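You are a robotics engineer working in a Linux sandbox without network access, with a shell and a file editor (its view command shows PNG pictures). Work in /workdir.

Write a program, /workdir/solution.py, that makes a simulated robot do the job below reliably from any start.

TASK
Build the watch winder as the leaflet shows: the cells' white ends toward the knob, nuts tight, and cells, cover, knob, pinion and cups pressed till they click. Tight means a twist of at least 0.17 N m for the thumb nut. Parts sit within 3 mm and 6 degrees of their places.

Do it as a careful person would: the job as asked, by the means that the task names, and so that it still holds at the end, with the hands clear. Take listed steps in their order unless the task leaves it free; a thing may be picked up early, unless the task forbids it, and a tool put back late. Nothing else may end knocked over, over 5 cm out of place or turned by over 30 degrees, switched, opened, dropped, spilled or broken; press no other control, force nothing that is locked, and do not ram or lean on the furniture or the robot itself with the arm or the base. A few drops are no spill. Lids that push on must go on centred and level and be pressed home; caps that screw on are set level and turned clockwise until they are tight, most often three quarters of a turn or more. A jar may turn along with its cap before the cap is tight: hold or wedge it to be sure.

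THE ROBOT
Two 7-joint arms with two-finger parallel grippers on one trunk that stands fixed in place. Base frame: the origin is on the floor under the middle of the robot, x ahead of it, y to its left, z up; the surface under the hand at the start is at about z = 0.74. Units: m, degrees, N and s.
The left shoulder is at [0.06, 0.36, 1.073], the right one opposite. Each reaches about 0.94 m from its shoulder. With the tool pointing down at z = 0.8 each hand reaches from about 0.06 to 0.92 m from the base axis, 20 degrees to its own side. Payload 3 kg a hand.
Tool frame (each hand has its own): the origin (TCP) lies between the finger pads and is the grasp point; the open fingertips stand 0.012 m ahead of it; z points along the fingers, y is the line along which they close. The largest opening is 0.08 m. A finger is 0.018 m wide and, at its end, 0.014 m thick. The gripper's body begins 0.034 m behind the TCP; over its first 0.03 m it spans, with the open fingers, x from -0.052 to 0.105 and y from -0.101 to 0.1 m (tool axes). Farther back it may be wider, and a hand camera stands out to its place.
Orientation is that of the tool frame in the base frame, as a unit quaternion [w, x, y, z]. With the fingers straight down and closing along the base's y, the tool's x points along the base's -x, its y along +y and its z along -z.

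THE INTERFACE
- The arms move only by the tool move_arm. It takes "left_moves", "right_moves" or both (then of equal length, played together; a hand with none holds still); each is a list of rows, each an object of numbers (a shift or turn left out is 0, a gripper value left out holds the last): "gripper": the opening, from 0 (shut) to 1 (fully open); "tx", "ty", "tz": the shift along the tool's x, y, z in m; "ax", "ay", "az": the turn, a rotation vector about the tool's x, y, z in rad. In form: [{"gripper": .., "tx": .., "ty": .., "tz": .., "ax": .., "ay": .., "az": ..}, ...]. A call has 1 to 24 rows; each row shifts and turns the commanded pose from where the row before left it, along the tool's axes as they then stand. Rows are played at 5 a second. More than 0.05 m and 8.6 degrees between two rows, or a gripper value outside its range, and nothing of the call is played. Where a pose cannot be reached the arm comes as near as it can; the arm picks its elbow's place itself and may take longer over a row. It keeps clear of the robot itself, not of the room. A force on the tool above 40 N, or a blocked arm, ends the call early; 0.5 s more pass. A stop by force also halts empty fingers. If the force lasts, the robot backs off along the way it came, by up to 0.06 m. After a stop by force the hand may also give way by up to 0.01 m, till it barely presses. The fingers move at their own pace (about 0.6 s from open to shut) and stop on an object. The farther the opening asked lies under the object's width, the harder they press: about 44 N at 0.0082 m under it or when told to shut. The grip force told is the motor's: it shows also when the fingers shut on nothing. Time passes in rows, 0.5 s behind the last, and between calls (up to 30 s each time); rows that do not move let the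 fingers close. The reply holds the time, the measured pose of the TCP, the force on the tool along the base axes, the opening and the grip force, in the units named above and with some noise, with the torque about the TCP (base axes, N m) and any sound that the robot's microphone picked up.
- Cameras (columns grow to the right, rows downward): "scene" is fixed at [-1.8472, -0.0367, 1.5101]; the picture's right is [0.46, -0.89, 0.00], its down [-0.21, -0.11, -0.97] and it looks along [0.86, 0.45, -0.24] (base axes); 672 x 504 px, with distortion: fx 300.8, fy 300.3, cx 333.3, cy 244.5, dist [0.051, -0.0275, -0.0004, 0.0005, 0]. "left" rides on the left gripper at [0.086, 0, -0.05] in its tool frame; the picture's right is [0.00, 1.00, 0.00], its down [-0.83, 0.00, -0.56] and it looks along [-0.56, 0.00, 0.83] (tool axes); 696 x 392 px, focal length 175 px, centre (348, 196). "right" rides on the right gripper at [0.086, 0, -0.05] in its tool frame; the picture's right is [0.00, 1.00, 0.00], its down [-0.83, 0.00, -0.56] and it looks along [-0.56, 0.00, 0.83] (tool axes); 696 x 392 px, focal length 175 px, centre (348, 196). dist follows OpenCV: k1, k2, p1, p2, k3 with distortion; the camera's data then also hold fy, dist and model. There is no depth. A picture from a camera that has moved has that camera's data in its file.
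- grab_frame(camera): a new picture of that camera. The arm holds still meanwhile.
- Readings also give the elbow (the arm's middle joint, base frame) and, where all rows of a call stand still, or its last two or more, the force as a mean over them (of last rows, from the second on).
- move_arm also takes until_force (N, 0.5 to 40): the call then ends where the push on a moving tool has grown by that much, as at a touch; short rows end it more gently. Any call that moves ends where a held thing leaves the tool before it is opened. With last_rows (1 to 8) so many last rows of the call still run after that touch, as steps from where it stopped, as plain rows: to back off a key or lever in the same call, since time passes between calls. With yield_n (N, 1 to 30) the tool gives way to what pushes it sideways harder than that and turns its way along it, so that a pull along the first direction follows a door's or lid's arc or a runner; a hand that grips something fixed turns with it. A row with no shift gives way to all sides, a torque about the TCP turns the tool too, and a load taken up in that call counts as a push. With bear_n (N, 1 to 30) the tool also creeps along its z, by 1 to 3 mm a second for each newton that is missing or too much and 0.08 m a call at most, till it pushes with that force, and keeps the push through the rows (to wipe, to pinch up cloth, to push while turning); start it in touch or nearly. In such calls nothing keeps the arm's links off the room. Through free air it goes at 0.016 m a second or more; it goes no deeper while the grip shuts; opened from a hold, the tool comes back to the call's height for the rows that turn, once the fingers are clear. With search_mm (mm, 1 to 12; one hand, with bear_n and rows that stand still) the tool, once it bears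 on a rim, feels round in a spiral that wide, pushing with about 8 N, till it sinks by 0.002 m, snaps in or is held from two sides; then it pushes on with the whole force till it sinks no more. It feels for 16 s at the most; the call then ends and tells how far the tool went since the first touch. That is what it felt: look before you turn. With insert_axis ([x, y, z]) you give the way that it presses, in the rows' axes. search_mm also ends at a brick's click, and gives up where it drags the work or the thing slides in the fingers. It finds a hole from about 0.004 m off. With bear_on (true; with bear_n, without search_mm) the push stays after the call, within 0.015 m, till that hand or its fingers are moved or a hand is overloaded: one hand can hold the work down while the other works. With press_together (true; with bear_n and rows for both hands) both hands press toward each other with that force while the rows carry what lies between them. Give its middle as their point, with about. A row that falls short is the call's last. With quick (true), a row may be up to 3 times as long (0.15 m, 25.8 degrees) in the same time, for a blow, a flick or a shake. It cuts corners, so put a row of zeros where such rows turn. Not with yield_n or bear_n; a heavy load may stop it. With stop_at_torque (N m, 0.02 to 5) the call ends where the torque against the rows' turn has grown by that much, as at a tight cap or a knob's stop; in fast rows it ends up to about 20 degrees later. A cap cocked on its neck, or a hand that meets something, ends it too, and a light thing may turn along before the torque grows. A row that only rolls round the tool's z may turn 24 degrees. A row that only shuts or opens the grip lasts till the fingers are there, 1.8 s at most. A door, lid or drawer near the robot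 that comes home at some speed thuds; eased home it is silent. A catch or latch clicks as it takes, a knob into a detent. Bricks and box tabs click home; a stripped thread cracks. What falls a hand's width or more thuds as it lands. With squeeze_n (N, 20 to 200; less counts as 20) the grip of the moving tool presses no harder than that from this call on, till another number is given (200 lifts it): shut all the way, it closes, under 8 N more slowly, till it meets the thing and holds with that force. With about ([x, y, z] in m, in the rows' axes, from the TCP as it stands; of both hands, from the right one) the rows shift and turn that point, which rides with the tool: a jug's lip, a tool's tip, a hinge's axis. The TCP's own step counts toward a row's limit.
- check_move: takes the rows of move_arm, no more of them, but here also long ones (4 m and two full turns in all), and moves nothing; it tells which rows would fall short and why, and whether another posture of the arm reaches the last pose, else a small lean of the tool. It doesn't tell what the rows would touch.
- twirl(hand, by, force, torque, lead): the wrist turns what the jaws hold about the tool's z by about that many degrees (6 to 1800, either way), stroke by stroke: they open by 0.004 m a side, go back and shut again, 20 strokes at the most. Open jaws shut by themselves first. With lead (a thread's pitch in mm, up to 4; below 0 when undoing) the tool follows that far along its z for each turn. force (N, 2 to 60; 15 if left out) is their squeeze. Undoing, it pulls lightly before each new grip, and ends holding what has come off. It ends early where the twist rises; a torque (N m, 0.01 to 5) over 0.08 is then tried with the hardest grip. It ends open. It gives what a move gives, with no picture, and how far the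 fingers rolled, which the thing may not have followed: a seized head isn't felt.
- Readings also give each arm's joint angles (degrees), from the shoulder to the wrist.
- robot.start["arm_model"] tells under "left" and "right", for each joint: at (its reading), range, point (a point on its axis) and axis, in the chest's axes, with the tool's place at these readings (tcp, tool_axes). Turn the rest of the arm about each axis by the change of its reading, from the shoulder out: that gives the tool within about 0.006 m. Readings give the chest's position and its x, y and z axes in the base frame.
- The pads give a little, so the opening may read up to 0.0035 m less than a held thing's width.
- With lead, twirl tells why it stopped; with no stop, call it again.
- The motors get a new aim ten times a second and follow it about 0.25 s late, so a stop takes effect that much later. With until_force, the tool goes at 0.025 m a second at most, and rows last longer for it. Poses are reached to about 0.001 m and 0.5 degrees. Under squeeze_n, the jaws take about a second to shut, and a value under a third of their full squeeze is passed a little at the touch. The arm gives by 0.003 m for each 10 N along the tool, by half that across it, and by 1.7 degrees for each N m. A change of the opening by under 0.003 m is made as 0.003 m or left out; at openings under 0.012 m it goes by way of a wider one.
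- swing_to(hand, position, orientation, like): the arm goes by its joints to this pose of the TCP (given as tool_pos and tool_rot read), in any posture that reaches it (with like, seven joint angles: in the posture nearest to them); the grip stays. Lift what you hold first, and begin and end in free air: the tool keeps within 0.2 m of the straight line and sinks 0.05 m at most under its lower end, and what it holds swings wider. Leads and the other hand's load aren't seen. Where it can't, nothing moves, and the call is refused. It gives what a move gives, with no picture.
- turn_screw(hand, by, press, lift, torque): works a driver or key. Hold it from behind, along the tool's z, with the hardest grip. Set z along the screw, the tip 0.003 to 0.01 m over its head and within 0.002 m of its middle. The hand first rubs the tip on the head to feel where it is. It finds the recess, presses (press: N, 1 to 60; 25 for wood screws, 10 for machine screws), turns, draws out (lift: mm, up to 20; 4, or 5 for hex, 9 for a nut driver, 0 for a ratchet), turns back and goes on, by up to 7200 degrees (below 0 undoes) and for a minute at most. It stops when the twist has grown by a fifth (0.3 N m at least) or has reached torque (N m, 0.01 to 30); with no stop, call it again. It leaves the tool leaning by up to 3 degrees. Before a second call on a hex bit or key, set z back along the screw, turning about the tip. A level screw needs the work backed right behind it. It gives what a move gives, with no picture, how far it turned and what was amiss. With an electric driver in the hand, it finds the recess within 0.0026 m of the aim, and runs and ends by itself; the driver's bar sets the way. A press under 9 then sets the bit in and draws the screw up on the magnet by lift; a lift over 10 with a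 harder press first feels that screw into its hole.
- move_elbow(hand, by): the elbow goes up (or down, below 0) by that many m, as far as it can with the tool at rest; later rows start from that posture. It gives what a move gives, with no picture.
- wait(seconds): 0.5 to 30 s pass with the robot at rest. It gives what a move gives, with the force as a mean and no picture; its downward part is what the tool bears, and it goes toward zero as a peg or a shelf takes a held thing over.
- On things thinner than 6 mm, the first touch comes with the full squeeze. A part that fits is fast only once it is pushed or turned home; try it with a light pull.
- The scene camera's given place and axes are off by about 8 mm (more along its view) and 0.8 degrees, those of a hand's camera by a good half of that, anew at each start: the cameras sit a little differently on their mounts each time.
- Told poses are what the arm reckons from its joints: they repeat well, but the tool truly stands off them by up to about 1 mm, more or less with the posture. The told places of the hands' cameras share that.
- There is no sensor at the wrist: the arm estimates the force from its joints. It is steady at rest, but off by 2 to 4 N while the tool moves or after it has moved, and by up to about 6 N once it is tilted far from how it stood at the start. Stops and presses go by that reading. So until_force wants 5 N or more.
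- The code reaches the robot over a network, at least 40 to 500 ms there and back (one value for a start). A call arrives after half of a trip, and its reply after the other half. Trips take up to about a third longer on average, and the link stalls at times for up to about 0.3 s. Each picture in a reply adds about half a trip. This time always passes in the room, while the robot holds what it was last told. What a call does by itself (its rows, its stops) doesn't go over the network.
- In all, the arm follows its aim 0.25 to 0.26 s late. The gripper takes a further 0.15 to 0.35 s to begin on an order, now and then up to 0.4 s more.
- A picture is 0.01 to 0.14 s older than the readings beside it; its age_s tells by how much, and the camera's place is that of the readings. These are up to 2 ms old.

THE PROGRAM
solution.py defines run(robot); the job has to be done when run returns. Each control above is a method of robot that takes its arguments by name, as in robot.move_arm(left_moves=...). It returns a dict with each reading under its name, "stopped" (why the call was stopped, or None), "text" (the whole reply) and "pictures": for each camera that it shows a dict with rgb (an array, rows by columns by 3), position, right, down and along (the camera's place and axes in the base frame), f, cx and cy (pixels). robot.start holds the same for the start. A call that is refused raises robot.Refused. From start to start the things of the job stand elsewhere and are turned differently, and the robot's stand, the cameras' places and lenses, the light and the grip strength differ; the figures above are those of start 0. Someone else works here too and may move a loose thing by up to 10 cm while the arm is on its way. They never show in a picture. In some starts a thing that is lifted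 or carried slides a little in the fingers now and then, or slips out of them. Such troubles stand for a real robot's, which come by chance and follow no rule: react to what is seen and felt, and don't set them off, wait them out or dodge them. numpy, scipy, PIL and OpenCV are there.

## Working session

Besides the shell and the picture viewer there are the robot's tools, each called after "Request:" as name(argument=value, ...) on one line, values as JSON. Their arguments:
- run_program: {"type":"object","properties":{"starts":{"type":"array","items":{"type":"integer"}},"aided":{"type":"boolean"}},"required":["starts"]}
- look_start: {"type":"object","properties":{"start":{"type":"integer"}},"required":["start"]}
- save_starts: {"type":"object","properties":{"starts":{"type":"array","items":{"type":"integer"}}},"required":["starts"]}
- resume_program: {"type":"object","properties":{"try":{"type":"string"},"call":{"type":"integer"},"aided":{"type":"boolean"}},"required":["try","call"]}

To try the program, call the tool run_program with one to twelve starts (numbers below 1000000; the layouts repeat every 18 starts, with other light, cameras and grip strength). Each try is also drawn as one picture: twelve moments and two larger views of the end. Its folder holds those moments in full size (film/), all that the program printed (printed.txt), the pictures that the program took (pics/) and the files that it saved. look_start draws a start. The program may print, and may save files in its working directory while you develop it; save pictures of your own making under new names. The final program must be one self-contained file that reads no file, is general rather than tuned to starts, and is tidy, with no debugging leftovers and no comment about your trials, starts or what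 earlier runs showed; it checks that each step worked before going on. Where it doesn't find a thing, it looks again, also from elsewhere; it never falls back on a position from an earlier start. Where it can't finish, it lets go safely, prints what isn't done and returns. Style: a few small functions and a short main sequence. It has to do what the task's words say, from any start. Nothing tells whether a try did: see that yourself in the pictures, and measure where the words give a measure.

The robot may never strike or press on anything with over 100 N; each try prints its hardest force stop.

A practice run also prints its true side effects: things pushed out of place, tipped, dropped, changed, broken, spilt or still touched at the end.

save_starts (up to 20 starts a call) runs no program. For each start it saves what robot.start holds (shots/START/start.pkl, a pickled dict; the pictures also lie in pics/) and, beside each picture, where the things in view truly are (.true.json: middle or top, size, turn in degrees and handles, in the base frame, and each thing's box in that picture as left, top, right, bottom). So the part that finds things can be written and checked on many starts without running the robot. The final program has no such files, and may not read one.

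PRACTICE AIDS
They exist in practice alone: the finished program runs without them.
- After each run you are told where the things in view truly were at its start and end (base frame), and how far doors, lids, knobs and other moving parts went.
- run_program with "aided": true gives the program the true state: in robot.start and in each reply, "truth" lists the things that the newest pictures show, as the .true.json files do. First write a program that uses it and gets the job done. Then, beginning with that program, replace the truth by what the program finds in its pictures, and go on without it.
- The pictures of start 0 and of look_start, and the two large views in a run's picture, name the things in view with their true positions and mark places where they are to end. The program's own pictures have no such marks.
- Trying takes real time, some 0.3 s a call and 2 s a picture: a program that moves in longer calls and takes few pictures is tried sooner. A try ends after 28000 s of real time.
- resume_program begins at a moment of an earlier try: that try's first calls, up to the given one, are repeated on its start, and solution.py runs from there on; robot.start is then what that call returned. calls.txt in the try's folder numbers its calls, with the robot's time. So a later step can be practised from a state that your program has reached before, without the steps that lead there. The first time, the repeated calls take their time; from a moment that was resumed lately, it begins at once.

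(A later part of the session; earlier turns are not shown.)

View /workdir/pics/a.png

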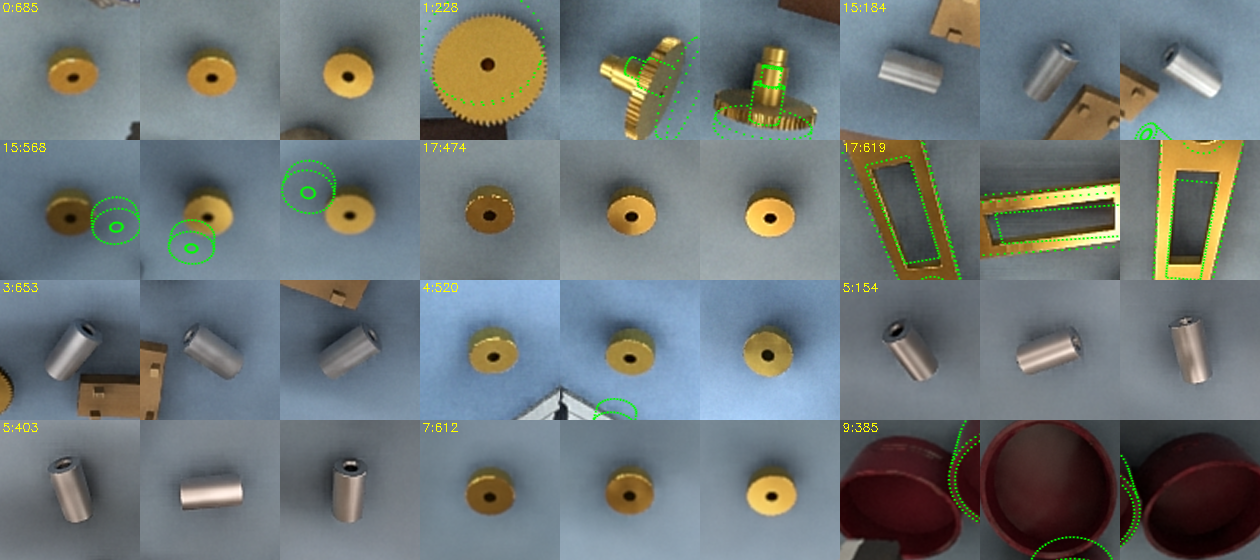

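```bash
cd /workdir; ls; wc -l src/*; cat dev/build.sh
```

```text
dev
pics
runs
shots
solution.py
src
start0
tools_truth.py
truth_all.txt
  131 src/a_geometry.py
  164 src/b_parts.py
  117 src/c_edges.py
  146 src/c_search.py
  138 src/d_arm.py
  206 src/e_bench.py
  150 src/f_plans.py
  282 src/g_steps.py
 1334 total
#!/bin/sh
# build.sh [extra files]: solution.py = src + extras
cd /workdir && cat src/*.py "$@" > solution.py && python3 -c "import ast;ast.parse(open('/workdir/solution.py').read())" && wc -l solution.py
```

```bash
cd /workdir; cat src/a_geometry.py src/b_parts.py
```

```text
"""Builds the watch winder in the order of its leaflet, guided by the hand cameras, force and sound."""
import itertools
from dataclasses import dataclass
from functools import lru_cache

import cv2
import numpy as np
from scipy.ndimage import gaussian_filter1d, median_filter
from scipy.spatial import cKDTree
from scipy.spatial.transform import Rotation
from scipy.stats import siegelslopes

MM = 0.001
TABLE = 0.74
DOWN = np.diag([-1.0, 1.0, -1.0])


class Trouble(Exception):
    """A step did not work."""


# ---------------------------------------------------------------- poses and solids

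def pose(position=(0, 0, 0), yaw=0.0, turn=None):
    """A 4 x 4 pose from a position and a yaw in degrees, or a rotation matrix."""
    result = np.eye(4)
    result[:3, :3] = Rotation.from_euler("z", yaw, degrees=True).as_matrix() if turn is None else turn
    result[:3, 3] = position
    return result


def carry(frame, points):
    return np.asarray(points) @ frame[:3, :3].T + frame[:3, 3]


def yaw_of(frame):
    return np.degrees(np.arctan2(frame[1, 0] - frame[0, 1], frame[0, 0] + frame[1, 1]))


def raised(frame, height):
    return pose((0, 0, height)) @ frame


def at_height(frame, height):
    return raised(frame, height - frame[2, 3])


def apart(first, second):
    """The level distance between two poses."""
    return np.linalg.norm((first - second)[:2, 3])


def wrap(angle, period=360):
    return (angle + period / 2) % period - period / 2


def unit(vectors):
    return vectors / np.maximum(np.linalg.norm(vectors, axis=-1, keepdims=True), 1e-12)


class Solid:
    """A convex solid between two rings of corners (mm), with points along its edges.

    `edges` says which of them a camera can make out: l(ow ring), h(igh ring), s(ides).
    """

    def __init__(self, low, high, edges="lhs"):
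        low, high = np.array(low, float) * MM, np.array(high, float) * MM
        self.corners = np.vstack([low, high])
        along = np.roll(low, -1, 0) - low
        top = unit(np.cross(along[0], along[1]))
        sides = unit(np.cross(along, high - low))
        self.normals = np.vstack([sides, -top, top])
        self.offsets = (self.normals * np.vstack([low, low[0], high[0]])).sum(1)
        rows = []
        for i in range(len(low)):
            lines = {"l": (low[i - 1], low[i], -top, True), "h": (high[i - 1], high[i], top, True),
                     "s": (low[i], high[i], sides[i], len(low) < 8)}
            for start, end, face, sharp in (lines[key] for key in edges):
                count = int(np.clip(np.linalg.norm(end - start) / (2 * MM), 1, 60))
                rows += [[*(start + (end - start) * (k + 0.5) / count), *unit(end - start), *sides[i - 1], *face, sharp]
                         for k in range(count)]
        self.edges = np.array(rows).reshape(-1, 13)
        lines = zip([*low, *high, *low], [*np.roll(low, 1, 0), *np.roll(high, 1, 0), *high])
        self.cloud = np.vstack([np.linspace(a, b, int(np.linalg.norm(b - a) / (10 * MM)) + 1, False) for a, b in lines])

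    def moved(self, frame, edges="lhs"):
        return Solid(*np.split(carry(frame, self.corners) / MM, 2), edges)

    def holds(self, points, margin):
        return (points @ self.normals.T < self.offsets + margin).all(-1)

    def hides(self, points, eye):
        """Whether the lines from the points to the eye pass through the solid."""
        gap = self.offsets - 0.15 * MM - points @ self.normals.T
        rate = (eye - points) @ self.normals.T
        reach = gap / np.where(abs(rate) < 1e-12, 1e-12, rate)
        enter = np.where(rate < 0, reach, 0).max(1)
        leave = np.where(rate >= 0, reach, 1).min(1)
        return enter < leave


def box(length, width, z0, z1, x=0, y=0, edges="lhs"):
    ring = [(x + a * length / 2, y + b * width / 2) for a, b in ((1, -1), (1, 1), (-1, 1), (-1, -1))]
    return Solid([(*c, z0) for c in ring], [(*c, z1) for c in ring], edges)


def circle(diameter):
    angles = np.linspace(0, 2 * np.pi, 40 if diameter > 20 else 24, endpoint=False)
    return np.stack([np.cos(angles), np.sin(angles)], 1) * diameter / 2


def disc(diameter, z0, z1, x=0, y=0, edges="lhs"):
    ring = circle(diameter) + (x, y)
    return Solid([(*c, z0) for c in ring], [(*c, z1) for c in ring], edges)


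def mark(diameter, z, x=0, y=0):
    """The rim of a hole or dial in a top face."""
    return disc(diameter, z - 0.01, z, x, y, "h")


def bore(diameter):
    """The rim of a hole in the underside."""
    return disc(diameter, 0, 0.01, edges="l")


def rod(diameter, x0, x1):
    """A cylinder that lies along x."""
    ring = circle(diameter) + (0, diameter / 2)
    return Solid([(x0, *c) for c in ring], [(x1, *c) for c in ring])


# ---------------------------------------------------------------- the things of the job

@dataclass(eq=False)
class Kind:
    """A shape, its colours from above, the turn after which it repeats (0: round) and the TCP's height in a grasp."""

    name: str
    solids: list
    patches: list = ()
    period: int = 0
    grip: float = 0
    shiny: bool = False
    tilt: float = 0

    def __post_init__(self):
        self.upright, self.postures = self, [self]
        self.edges = np.vstack([solid.edges for solid in self.solids])
        self.corners = np.vstack([solid.corners for solid in self.solids])
        self.cloud = np.vstack([solid.cloud for solid in self.solids])
        self.size = np.linalg.norm(self.corners, axis=1).max()
        self.height = self.corners[:, 2].max()
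        self.stress = np.float32([1, 1, 0.1 if self.shiny else 0.5])
        self.middle = (self.corners.min(0) + self.corners.max(0)) / 2
        self.round = bool(self.patches) and len(self.patches[0][1].corners) > 8 and self.tilt % 180 == 0

    def width(self, axis):
        """The width that fingers meet when they close along the axis."""
        return np.ptp(np.vstack([s.corners for s in self.solids if s.corners[:, 2].max() > (self.grip - 12) * MM]) @ axis)


@dataclass(eq=False)
class Thing:
    kind: Kind
    pose: np.ndarray

    @property
    def place(self):
        return self.pose[:3, 3]

    def hides(self, points, eye):
        inverse = np.linalg.inv(self.pose)
        points, eye = carry(inverse, points), carry(inverse, eye)
        hidden = np.zeros(len(points), bool)
        if (np.linalg.norm(np.cross(unit(eye - points), eye), axis=1) < self.kind.size).any():
            for solid in self.kind.solids:
                hidden |= solid.hides(points, eye)
        return hidden

    def touches(self, other, margin):
        if np.linalg.norm(self.place - other.place) > self.kind.size + other.kind.size + margin:
            return False
        for outer, inner in ((self, other), (other, self)):
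            points = carry(np.linalg.inv(outer.pose) @ inner.pose, inner.kind.cloud)
            points = points[np.linalg.norm(points, axis=1) < outer.kind.size + margin]
            if len(points) and any(solid.holds(points, margin).any() for solid in outer.kind.solids):
                return True
        return False


@lru_cache
def hand_shape(opening):
    """The gripper in the tool's frame, at an opening in whole mm."""
    solids = [HOUSING.solids[0]]
    for side in (1, -1):
        rings = [[(x * wide, side * opening / 2 + (side + y) * thick / 2, z) for x, y in ((1, -1), (1, 1), (-1, 1), (-1, -1))]
                 for wide, thick, z in ((13, 30, -34), (10, 15, 13))]
        solids.append(Solid(*rings, edges=""))
    return Kind("hand", solids)


def add_toppled(kind, *tilts, yaw=0, period=360):
    """Adds the ways in which a kind lies after tipping about x, each with its origin under its widest part."""
    for tilt in tilts:
        turn = pose(turn=Rotation.from_euler("zx", (yaw, tilt), degrees=True).as_matrix())
        waist = carry(turn, (0, 0, min(kind.solids[0].corners[-1, 2] - 2 * MM, 14.5 * MM)))
        turn[:3, 3] = 0, -waist[1], -carry(turn, kind.corners)[:, 2].min()
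        lying = Kind(kind.name, [solid.moved(turn) for solid in kind.solids], [(colour, solid.moved(turn)) for colour, solid in kind.patches],
                     kind.period if tilt == 180 else period, max(15, (waist[2] + turn[2, 3]) / MM), kind.shiny, tilt)
        lying.upright = kind
        kind.postures.append(lying)


def mirrored(make):
    return [make(side) for side in (1, -1)]


# Colours beside the table's, as logarithms: red over green, green over blue, lightness.
DARK, BLACK, STEEL, CREAM = (0.15, 0.1, -0.9), (0.1, 0.1, -1.2), (0.14, 0.11, 0.15), (0.17, 0.18, 0.3)
GOLD, BROWN, WOOD, WINE = (0.35, 0.82, -0.15), (0.48, 0.34, -0.53), (0.4, 0.48, -0.1), (0.68, 0.04, -0.86)
RED, GREEN, BLUE = (0.95, 0.27, -0.3), (-0.38, 0.4, -0.36), (0.0, -0.15, -0.25)

CAMERA_PROFILE = (-53, -100), (-53, -46), (-43, -33), (72, -33), (104, -55), (107, -100)
HOUSING = Kind("gripper and camera", [box(70, 210, -100, -33, edges=""),
                                      Solid(*[[(x, y, z) for x, z in CAMERA_PROFILE] for y in (-27, 27)], edges="")])
BASE = Kind("base", [box(223.9, 110, 3.7, 21.7),
                     *mirrored(lambda s: disc(6, 22, 70, 98 * s, 20, "")),
                     *mirrored(lambda s: disc(14, 22, 36, 52 * s, 20, "")),
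                     *mirrored(lambda s: disc(6, 36, 58, 52 * s, 20, "")),
                     *mirrored(lambda s: disc(6, 22, 45, 17.5 * s, 20, "")),
                     *mirrored(lambda s: box(4, 21, 22, 36, 57 * s, -38, "")),
                     box(6, 21, 22, 36, 0, -38, ""), box(110, 21, 22, 24, 0, -38, ""), disc(6, 22, 32, 86, -38, "")],
            [(DARK, box(224, 110, 0, 22)), ((0.1, 0.1, -0.2), box(116, 21, 0, 22, 0, -38))], 360, 24)
FITTINGS = Kind("fittings of the base", [*mirrored(lambda s: mark(14, 36, 52 * s, 20)), box(21, 25, 21.6, 21.7, 0, 20, "h"),
                                         *mirrored(lambda s: box(4, 21, 22, 36, 57 * s, -38, "h")), box(118, 21, 22, 24, 0, -38, "h")])
CELL = Kind("cell", [rod(13.7, -24.5, 12.5), rod(13.7, 12.5, 24.3)],
            [(GREEN, box(49, 14, 0, 8)), (CREAM, box(12, 14, 0, 8, 18.5))], 360, 13)
COVER = Kind("cover", [box(124.8, 28.3, 0, 20.3)], [(BROWN, box(125, 28, 0, 20))], 180, 20)
KNOB = Kind("knob", [disc(24, 0, 14, edges="lh"), disc(21.5, 14, 16, edges="h"), bore(7)], [(STEEL, disc(23, 0, 16))], 0, 18, shiny=True)
MOTOR = Kind("motor", [box(20, 24, 0, 21.5, edges=""), box(20, 24, 21.5, 25, edges="h"), disc(3, 25, 38, edges="")],
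             [(STEEL, box(20, 24, 0, 25)), (RED, box(20, 24, 21.5, 25))], 180, 30)
PINION = Kind("pinion", [disc(16.4, 0, 8), disc(12, 8, 14, edges="hs"), mark(3, 14), bore(3)], [(RED, disc(16, 0, 10))], 0, 13.5)
SMALL_GEAR = Kind("small gear", [disc(20, 0, 5), disc(12, 5, 13, edges="hs"), mark(4, 13), bore(4)],
                  [(CREAM, disc(18, 0, 9)), ((0.15, 0.15, -0.2), mark(4, 13))], 0, 18)
LARGE_GEAR = Kind("large gear", [disc(48.6, 0, 5), disc(15.3, 5, 23, edges="s"), disc(9.6, 23, 32, edges="hs")],
                  [(GOLD, disc(48, 0, 5))], 0, 22)
SPACER = Kind("spacer", [disc(16, 0, 29), mark(7.7, 29), bore(7.7)], [(STEEL, disc(16, 0, 29)), (BLACK, mark(7.7, 29))], 0, 27)
BRIDGE = Kind("bridge", [box(215.8, 31.7, 0, 6), box(60.4, 18.4, 5.99, 6, edges="h"),
                         *mirrored(lambda s: mark(7.4, 6, 98 * s)), *mirrored(lambda s: mark(17.7, 6, 52 * s))],
              [(GOLD, box(216, 32, 0, 20)), (BROWN, box(60, 18, 0, 6))], 180, 13)
NUT = Kind("thumb nut", [disc(23.8, 4, 13), disc(12, 0, 4, edges="l"), mark(6.2, 13), bore(6.2)],
           [(GOLD, disc(24, 0, 13)), (DARK, mark(6, 13))], 0, 14)
CUP = Kind("cup", [disc(57.8, 2, 27), mark(53, 27)], [(WINE, disc(58, 0, 20))], 0, 24)
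WATCH = [disc(51.7, 0, 23, edges="ls"), disc(46, 23, 25, edges="h"), disc(38, 26, 37, edges="h"), mark(34.4, 37)]
GOLD_WATCH = Kind("gold watch", WATCH, [((0.2, 0.35, 0.05), disc(50, 0, 33)), (CREAM, disc(33, 0, 33))], 360, 30)
SILVER_WATCH = Kind("silver watch", WATCH, [((0.17, 0.18, 0), disc(50, 0, 35)), (BLUE, disc(33, 0, 35))], 360, 30)
CELL_REST = Kind("cell rest", [box(132, 28, 0, 7.8), box(128, 26, 7.8, 15, edges="")], [(WOOD, box(132, 28, 0, 8))], 180)
BRIDGE_REST = Kind("bridge rest", [box(162, 50, 0, 5), *mirrored(lambda s: box(14, 58, 0, 14, 72 * s))])
LEAFLET = Kind("leaflet", [Solid([(193, -218, 0), (193, 218, 0), (0, 218, 0), (0, -218, 0)],
                                 [(97, -218, 265), (97, 218, 265), (96, 218, 265), (96, -218, 265)])])
WATCHES = (GOLD_WATCH, SILVER_WATCH)
for part, tilts in ((KNOB, (90, 180)), (MOTOR, (90,)), (PINION, (103, 180, 90)), (SMALL_GEAR, (112, 180)), (LARGE_GEAR, (123,)),
                    (NUT, (90, 180)), (CUP, (90, 180))):
    add_toppled(part, *tilts)
add_toppled(SPACER, 90, period=180)
add_toppled(MOTOR, 90, yaw=90)
PARTS = [BRIDGE, COVER, CUP, LARGE_GEAR, GOLD_WATCH, SILVER_WATCH, CELL, MOTOR, NUT, PINION, SPACER, SMALL_GEAR, KNOB]


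@dataclass(eq=False)
class Seat:
    """A part's place on the base (mm) and, as heights over that place, where its guide begins and where it first bears."""

    kind: Kind
    place: tuple
    guide: float
    stop: float = 0
    click: float = 0  # where a fingertip presses it till it clicks

    def on(self, base):
        return base @ pose(np.array(self.place) * MM)


SEATS = [*mirrored(lambda s: Seat(CELL, (29 * s, -38, 25), 10, 5.5, 14)),
         Seat(KNOB, (86, -38, 22), 10, 1.3, 16), Seat(COVER, (0, -38, 22), 15, 1.3, 21),
         Seat(MOTOR, (0, 20, 8), 14), Seat(PINION, (0, 20, 35), 11, 1.3, 14),
         *mirrored(lambda s: Seat(SMALL_GEAR, (17.5 * s, 20, 36), 9.5)),
         *mirrored(lambda s: Seat(LARGE_GEAR, (52 * s, 20, 36), 22.5)),
         *mirrored(lambda s: Seat(SPACER, (98 * s, 20, 22), 47.5)),
         Seat(BRIDGE, (0, 20, 51), 19),
         *mirrored(lambda s: Seat(NUT, (98 * s, 20, 57), 13, 6)),
         *mirrored(lambda s: Seat(CUP, (52 * s, 20, 59), 9, 1.3, 12)),
         Seat(GOLD_WATCH, (-52, 20, 71), 15), Seat(SILVER_WATCH, (52, 20, 71), 15)]
```

```bash
cd /workdir; cat src/c_edges.py src/c_search.py
```

```text
# ---------------------------------------------------------------- measuring by edges

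class View:
    """A picture of a hand camera, with the hand as it stood."""

    def __init__(self, picture, arm):
        axes = np.stack([picture[key] for key in ("right", "down", "along")], 1)
        self.told = pose(picture["position"], turn=Rotation.from_matrix(axes).as_matrix())
        self.lens = np.array([[picture["f"], 0, picture["cx"] - 0.5], [0, picture["f"], picture["cy"] - 0.5], [0, 0, 1]])
        self.image = picture["rgb"]
        self.arm, self.tool = arm, arm.tool
        self.hand = Thing(hand_shape(round(arm.opening / MM)), arm.tool)

    @property
    def camera(self):
        return self.told @ self.arm.mount

    def project(self, points):
        local = carry(np.linalg.inv(self.camera), points) @ self.lens.T
        return local[..., :2] / np.maximum(local[..., 2:], 1e-6)

    def frames(self, pixels, margin=4):
        return ((pixels > margin) & (pixels < np.array(self.image.shape[1::-1]) - 1 - margin)).all(-1)


def sample(image, pixels):
    pixels = np.clip(pixels, -9, 9999).astype(np.float32)
    return np.float32(cv2.remap(image, pixels[..., 0], pixels[..., 1], cv2.INTER_LINEAR, borderMode=cv2.BORDER_REPLICATE))


def outline(thing, view, blockers):
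    """The edge points of a thing that the view shows, their pixels and the edges' normals there."""
    eye = view.camera[:3, 3]
    edges = thing.kind.edges
    sight = carry(np.linalg.inv(thing.pose), eye) - edges[:, :3]
    first, second = (sight * edges[:, 6:9]).sum(1) > 0, (sight * edges[:, 9:12]).sum(1) > 0
    edges = edges[(first ^ second) | (first & second & (edges[:, 12] > 0))]
    points, along = carry(thing.pose, edges[:, :3]), edges[:, 3:6] @ thing.pose[:3, :3].T
    seen = view.frames(view.project(points))
    for other in {thing, view.hand, *blockers}:
        seen[seen] = ~other.hides(points[seen], eye)
    pixels = view.project(points[seen])
    normals = unit(view.project(points[seen] + along[seen] * 1e-4) - pixels) @ np.array([[0, -1], [1, 0]])
    return points[seen], pixels, normals


def edge_offsets(view, pixels, normals, reach):
    """How far along each normal the picture's nearest strong edge lies, and how clear it is."""
    steps = np.arange(-reach - 1, reach + 1.01, 0.25)
    lines = pixels[:, None] + normals[:, None] * steps[:, None]
    profile = sum(sample(view.image, lines + side * normals[:, None, ::-1] * (1, -1)) for side in (-0.8, 0, 0.8)) / 3
    slope = cv2.GaussianBlur(np.linalg.norm(profile[:, 6:] - profile[:, :-6], axis=2), (7, 1), 1.5)
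    before, here, after, steps = slope[:, :-2], slope[:, 1:-1], slope[:, 2:], steps[4:-4]
    peaks = here * (here >= before) * (here > after)
    best = np.arange(len(pixels)), (peaks * np.exp(-0.5 * (steps / reach) ** 2)).argmax(1)
    shift = (before - after)[best] / np.minimum(2 * (before - 2 * here + after)[best], -1e-6)
    return steps[best[1]] + 0.25 * np.clip(shift, -1, 1), np.clip((peaks[best] - 5) / 20, 0, 1)


def twist(step):
    return pose(step[:3], turn=Rotation.from_rotvec(step[3:]).as_matrix())


def edge_equations(thing, view, blockers, reach):
    """Per edge point: its offset, its clarity and how a twist of the thing or the camera moves it."""
    points, pixels, normals = outline(thing, view, blockers)
    if len(points) == 0:
        return np.zeros((0, 14))
    local = carry(np.linalg.inv(view.camera), points)
    lean = (normals * local[:, :2]).sum(1) / local[:, 2]
    by_camera = np.column_stack([normals, -lean]) * view.lens[0, 0] / local[:, 2:]
    by_thing = by_camera @ view.camera[:3, :3].T @ thing.pose[:3, :3]
    own = carry(np.linalg.inv(thing.pose), points)
    return np.column_stack([*edge_offsets(view, pixels, normals, reach), by_thing, np.cross(own, by_thing),
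                            -by_camera, -np.cross(local, by_camera)])


def refine(things, views, play, blockers=(), reaches=(3, 2, 1.5), mount_play=(0, 0, 0, 0, 0, 0)):
    """Fits the things' poses, and on request the camera's mount, to the edges in the views.

    The plays are the expected errors in mm and degrees. Returns the share of edges that agree.
    """
    scale = np.tile(np.repeat([MM, np.pi / 180], 3), len(things) + 1) * np.concatenate([play] * len(things) + [mount_play])
    moved, agreement = np.zeros(len(scale)), 0.0
    for reach in reaches:
        blocks = [np.vstack([edge_equations(thing, view, blockers, reach) for view in views]) for thing in things]
        offsets, clarity = np.vstack(blocks)[:, :2].T
        if len(offsets) < 10:
            return 0.0
        rows = np.vstack([np.hstack([np.kron(np.eye(len(things))[i], block[:, 2:8]), block[:, 8:]])
                          for i, block in enumerate(blocks)]) * scale
        step = np.zeros(len(scale))
        for width in reach * np.array([0.6, 0.4, 0.3, 0.25, 0.25, 0.25]):
            weights = clarity / (1 + ((rows @ step - offsets) / width) ** 2)
            step = np.linalg.solve(rows.T @ (rows * weights[:, None]) + np.eye(len(scale)), rows.T @ (weights * offsets) - moved)
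        moved += step
        *shifts, mount_shift = (step * scale).reshape(-1, 6)
        for thing, shift in zip(things, shifts):
            thing.pose = thing.pose @ twist(shift)
        views[0].arm.mount = views[0].arm.mount @ twist(mount_shift)
        agreement = np.mean(clarity * (abs(rows @ step - offsets) < 0.8))
    return agreement


def measure(thing, views, blockers=(), reaches=(4, 2, 1.5)):
    """Fits the place of a thing that stands level at a known height; a long one could slip along its edges, so from several starts."""
    start, best = thing.pose, -1.0
    for offset in [(0, 0)] + [(7, 0), (-7, 0), (0, 6), (0, -6), (14, 0), (-14, 0)] * (not thing.kind.round):
        trial = Thing(thing.kind, start @ pose(np.array([*offset, 0]) * MM))
        agreement = refine([trial], views, (3, 3, 0, 0, 0, 0 if thing.kind.round else 4), blockers, reaches)
        if agreement > best + 0.05:
            thing.pose, best = trial.pose, agreement
        if best > 0.85:
            break
    return best


# ---------------------------------------------------------------- finding by colour

class Chart:
    """Views laid over each other as if seen from straight above, in colours relative to the table's."""

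    def __init__(self, views, table=None, screens=(), low=(0.24, -0.72), high=(1.2, 0.64)):
        self.low, self.high = np.array(low), np.array(high)
        self.layers = {view: weighted_colours(view, table, screens) for view in views}

    def colours(self, height, grid):
        plane = np.array([[grid, 0, self.low[0]], [0, grid, self.low[1]], [0, 0, TABLE + height], [0, 0, 1]])
        total = sum(cv2.warpPerspective(layer, view.lens @ np.linalg.inv(view.camera)[:3] @ plane,
                                        np.int32((self.high - self.low) / grid), flags=cv2.INTER_LINEAR | cv2.WARP_INVERSE_MAP)
                    for view, layer in self.layers.items())
        return total[..., :3] / (total[..., 3:] + 1e-12), total[..., 3] > 0

    def table(self, grid=3 * MM):
        """The outline of the table top, and the leaflet: it stands where the bare top ends nearest."""
        colours, seen = self.colours(0, grid)
        bare = cv2.morphologyEx(np.uint8(seen & (np.linalg.norm(colours[..., :2], axis=2) < 0.14)), cv2.MORPH_OPEN, np.ones((5, 5)))
        rim = max(cv2.findContours(bare, cv2.RETR_EXTERNAL, cv2.CHAIN_APPROX_NONE)[0], key=cv2.contourArea)[:, 0]
        bulky = cv2.morphologyEx(1 - bare, cv2.MORPH_OPEN, np.ones((55, 55)))
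        bulky[:, :int((0.55 - self.low[0]) / grid)] = 0
        across = np.arange(rim[:, 1].min() + 20, rim[:, 1].max() - 20)
        ends = np.column_stack([(bare * (bulky.cumsum(1) == 0)).cumsum(1).argmax(1)[across], across]) * grid + self.low
        rows = int(0.42 / grid)
        foot = ends[np.convolve(ends[:, 0], np.ones(rows), "valid").argmin():][:rows]
        slope, offset = siegelslopes(foot[:, 0], foot[:, 1])
        middle = foot[:, 1].mean()
        leaflet = Thing(LEAFLET, pose((offset + slope * middle, middle, TABLE), -np.degrees(np.arctan(slope))))
        corners = cv2.boxPoints(cv2.minAreaRect(rim)) * grid + self.low
        return Solid(*[np.insert(corners, 2, z, 1) / MM for z in (0, 2)], edges=""), leaflet

    def matches(self, kind, claimed, count):
        """The best places for a kind on the table outside the claimed things, as scores and things."""
        grid = 1.5 * MM if kind.round else np.clip(kind.size / 20, 3 * MM, 5 * MM)
        height = kind.middle[2] if kind.tilt else kind.patches[0][1].corners[-1, 2]
        colours = self.colours(height, grid)[0] * kind.stress
        planes, energy = cv2.split(colours), (colours ** 2).sum(2)
        best, turn = np.zeros((2, *energy.shape), np.float32)
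        for yaw in np.arange(0, 1 if kind.round else kind.period, np.degrees(2 * grid / kind.size)):
            paint, mask = template(kind, yaw, grid)
            paint = paint * kind.stress
            overlap = sum(cv2.filter2D(plane, -1, paint[..., c]) for c, plane in enumerate(planes))
            score = 2 * overlap / ((paint ** 2).sum() + cv2.filter2D(energy, -1, mask))
            turn[score > best], best = yaw, np.maximum(best, score)
        for _ in range(count):
            for thing in claimed:
                hull = cv2.convexHull(np.int32((carry(thing.pose, thing.kind.corners)[:, :2] - self.low) / grid))
                cv2.polylines(cv2.fillConvexPoly(best, hull, 0), [hull], True, 0, int(np.ptp(kind.corners[:, 1]) * 0.8 / grid))
            row, column = np.unravel_index(best.argmax(), best.shape)
            place = *(self.low + grid * np.array([column, row])), TABLE + max(0, height - kind.height)
            claimed = [Thing(kind, pose(place, turn[row, column]))]
            yield best[row, column], claimed[0]

    def nearest(self, thing):
        """The views of one camera that show a thing best."""
        views = sorted(self.layers, key=lambda view: np.linalg.norm(view.camera[:3, 3] - thing.place)
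                       - view.frames(view.project(thing.place), 20))
        return [view for view in views[:4 if len(views) < 5 else 2] if view.arm is views[0].arm]

    def find(self, kind, claimed, count, least=0.25):
        """Up to so many things of a kind that match by their colours and by their edges."""
        rated = [(score * measure(thing, self.nearest(thing), reaches=(5, 3, 2, 1.5)), thing)
                 for score, thing in list(self.matches(kind, claimed, count + 4))]
        return [thing for rating, thing in sorted(rated, key=lambda pair: -pair[0])[:count] if rating > least]

    def resemblance(self, thing):
        """How well a thing's shape and colours match those in the views, up to 1."""
        kind, overlap, energy = thing.kind, 0.0, 1e-9
        for view in self.nearest(thing):
            paint = np.zeros_like(self.layers[view])
            for colour, solid in [*((kind.patches[0][0], solid) for solid in kind.solids), *kind.patches[1:]]:
                cv2.fillConvexPoly(paint, cv2.convexHull(np.int32(view.project(carry(thing.pose, solid.corners)).round())), (*colour, 1))
            near = cv2.dilate(paint[..., 3], np.ones((9, 9))) * self.layers[view][..., 3] > 0
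            layer, weight = np.hsplit(self.layers[view][near], [3])
            seen, painted = layer / weight * kind.stress, paint[near][:, :3] * kind.stress
            overlap += (2 * seen * painted * weight).sum()
            energy += ((seen ** 2 + painted ** 2) * weight).sum()
        return max(overlap / energy, 0)

    def guesses(self, kind, claimed, count):
        """Fits of a kind in each of its postures at the likeliest places, as ratings and things, the best first."""
        trials = []
        for posture in kind.postures:
            middle = pose(posture.middle * (1, 1, 0))
            for _, spot in list(self.matches(posture, claimed, count)):
                trials += [Thing(posture, at_height(spot.pose, height) @ middle @ pose(yaw=yaw) @ np.linalg.inv(middle))
                           for height in {TABLE, spot.place[2]} for yaw in range(0, posture.period if posture.tilt % 180 else 1, 20)]
        rated = [(refine([trial], self.nearest(trial), (4, 4, 0, 0, 0, 0 if trial.kind.round else 10), claimed, (8, 5, 3, 2, 1.5))
                  * self.resemblance(trial) ** 2, trial) for trial in trials]
        return sorted(rated, key=lambda pair: -pair[0])


def weighted_colours(view, table, screens):
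    """A view's colours times their weights, and the weights: highest straight under the camera."""
    eye = view.camera[:3, 3]
    pixels = np.indices(view.image.shape[:2])[::-1].transpose(1, 2, 0)
    rays = unit(np.insert(pixels, 2, 1, 2) @ (view.camera[:3, :3] @ np.linalg.inv(view.lens)).T)
    weight = np.float32(np.clip(-rays[..., 2], 0, 1) ** 10 / (eye[2] - TABLE) ** 2)
    if table:
        weight *= table.holds(eye + rays * (TABLE - eye[2]) / np.minimum(rays[..., 2:], -0.01), -12 * MM)
    for thing in (view.hand, *screens):
        for solid in thing.kind.solids:
            points = carry(thing.pose, solid.cloud)
            points = points[(points - eye) @ view.camera[:3, 2] > 0.01]
            if len(points):
                hull = cv2.convexHull(np.int32(view.project(points).round()))
                cv2.polylines(cv2.fillConvexPoly(weight, hull, 0), [hull], True, 0, 4)
    spots = view.project(list(itertools.product(np.arange(0.5, 0.85, 0.01), np.arange(-0.55, 0.5, 0.01), [TABLE])))
    spots = spots[np.argsort(-sample(weight, spots[None])[0] * view.frames(spots))[:1200]]
    colours = np.log(np.float32(view.image) + 8)
    colours -= np.median(sample(colours, spots[None])[0], 0)
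    return np.dstack([colours @ np.float32([[1, 0, 1 / 3], [-1, 1, 1 / 3], [0, -1, 1 / 3]]) * weight[..., None], weight])


def template(kind, yaw, grid):
    """A kind's colours from above, and a mask of it with a narrow rim."""
    half = int(kind.size / grid) + 5
    paint = np.zeros((8 * half + 4, 8 * half + 4, 4), np.float32)
    for colour, solid in kind.patches:
        corners = carry(pose(yaw=yaw), solid.corners)[:, :2] / grid * 4 + 4 * half + 1.5
        cv2.fillConvexPoly(paint, cv2.convexHull(np.int32(corners * 16)), (*colour, 1), shift=4)
    paint = cv2.resize(paint, None, fx=0.25, fy=0.25, interpolation=cv2.INTER_AREA)
    return paint[..., :3], np.float32(cv2.distanceTransform(np.uint8(paint[..., 3] < 0.5), cv2.DIST_L2, 3) <= 4)


def turn_to_front(base, views):
    """Turns the base end for end if its fittings are seen that way round."""
    nearest = sorted(views, key=lambda view: np.linalg.norm(view.camera[:3, 3] - base.place))[:3]
    base.pose = max((base.pose, base.pose @ pose(yaw=180)), key=lambda place: measure(Thing(FITTINGS, place), nearest, reaches=(1.5,)))


def turn_to_crown(watch, views):
    """Sets a watch's x toward its crown: the hands tell roughly where that is, the hour marks exactly."""
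    angles, hands, marks = np.radians(np.arange(360)), 0, 0
    spokes = np.stack([np.cos(angles), np.sin(angles), 0 * angles], 1)
    for view in views:
        grey = sample(view.image, view.project(carry(watch.pose, np.arange(3, 16)[:, None, None] * MM * spokes + (0, 0, 37 * MM)))).sum(2)
        contrast = abs(grey - median_filter(grey, (1, 91), mode="wrap"))
        hands += np.roll(contrast[:10].mean(0), -33) + np.roll(contrast[:6].mean(0), -148)
        marks += contrast[10:].mean(0) @ np.exp(12j * angles)
    rough = gaussian_filter1d(hands, 4, mode="wrap").argmax()
    watch.pose = watch.pose @ pose(yaw=rough + wrap(np.angle(marks, deg=True) / 12 - rough, 30))
```

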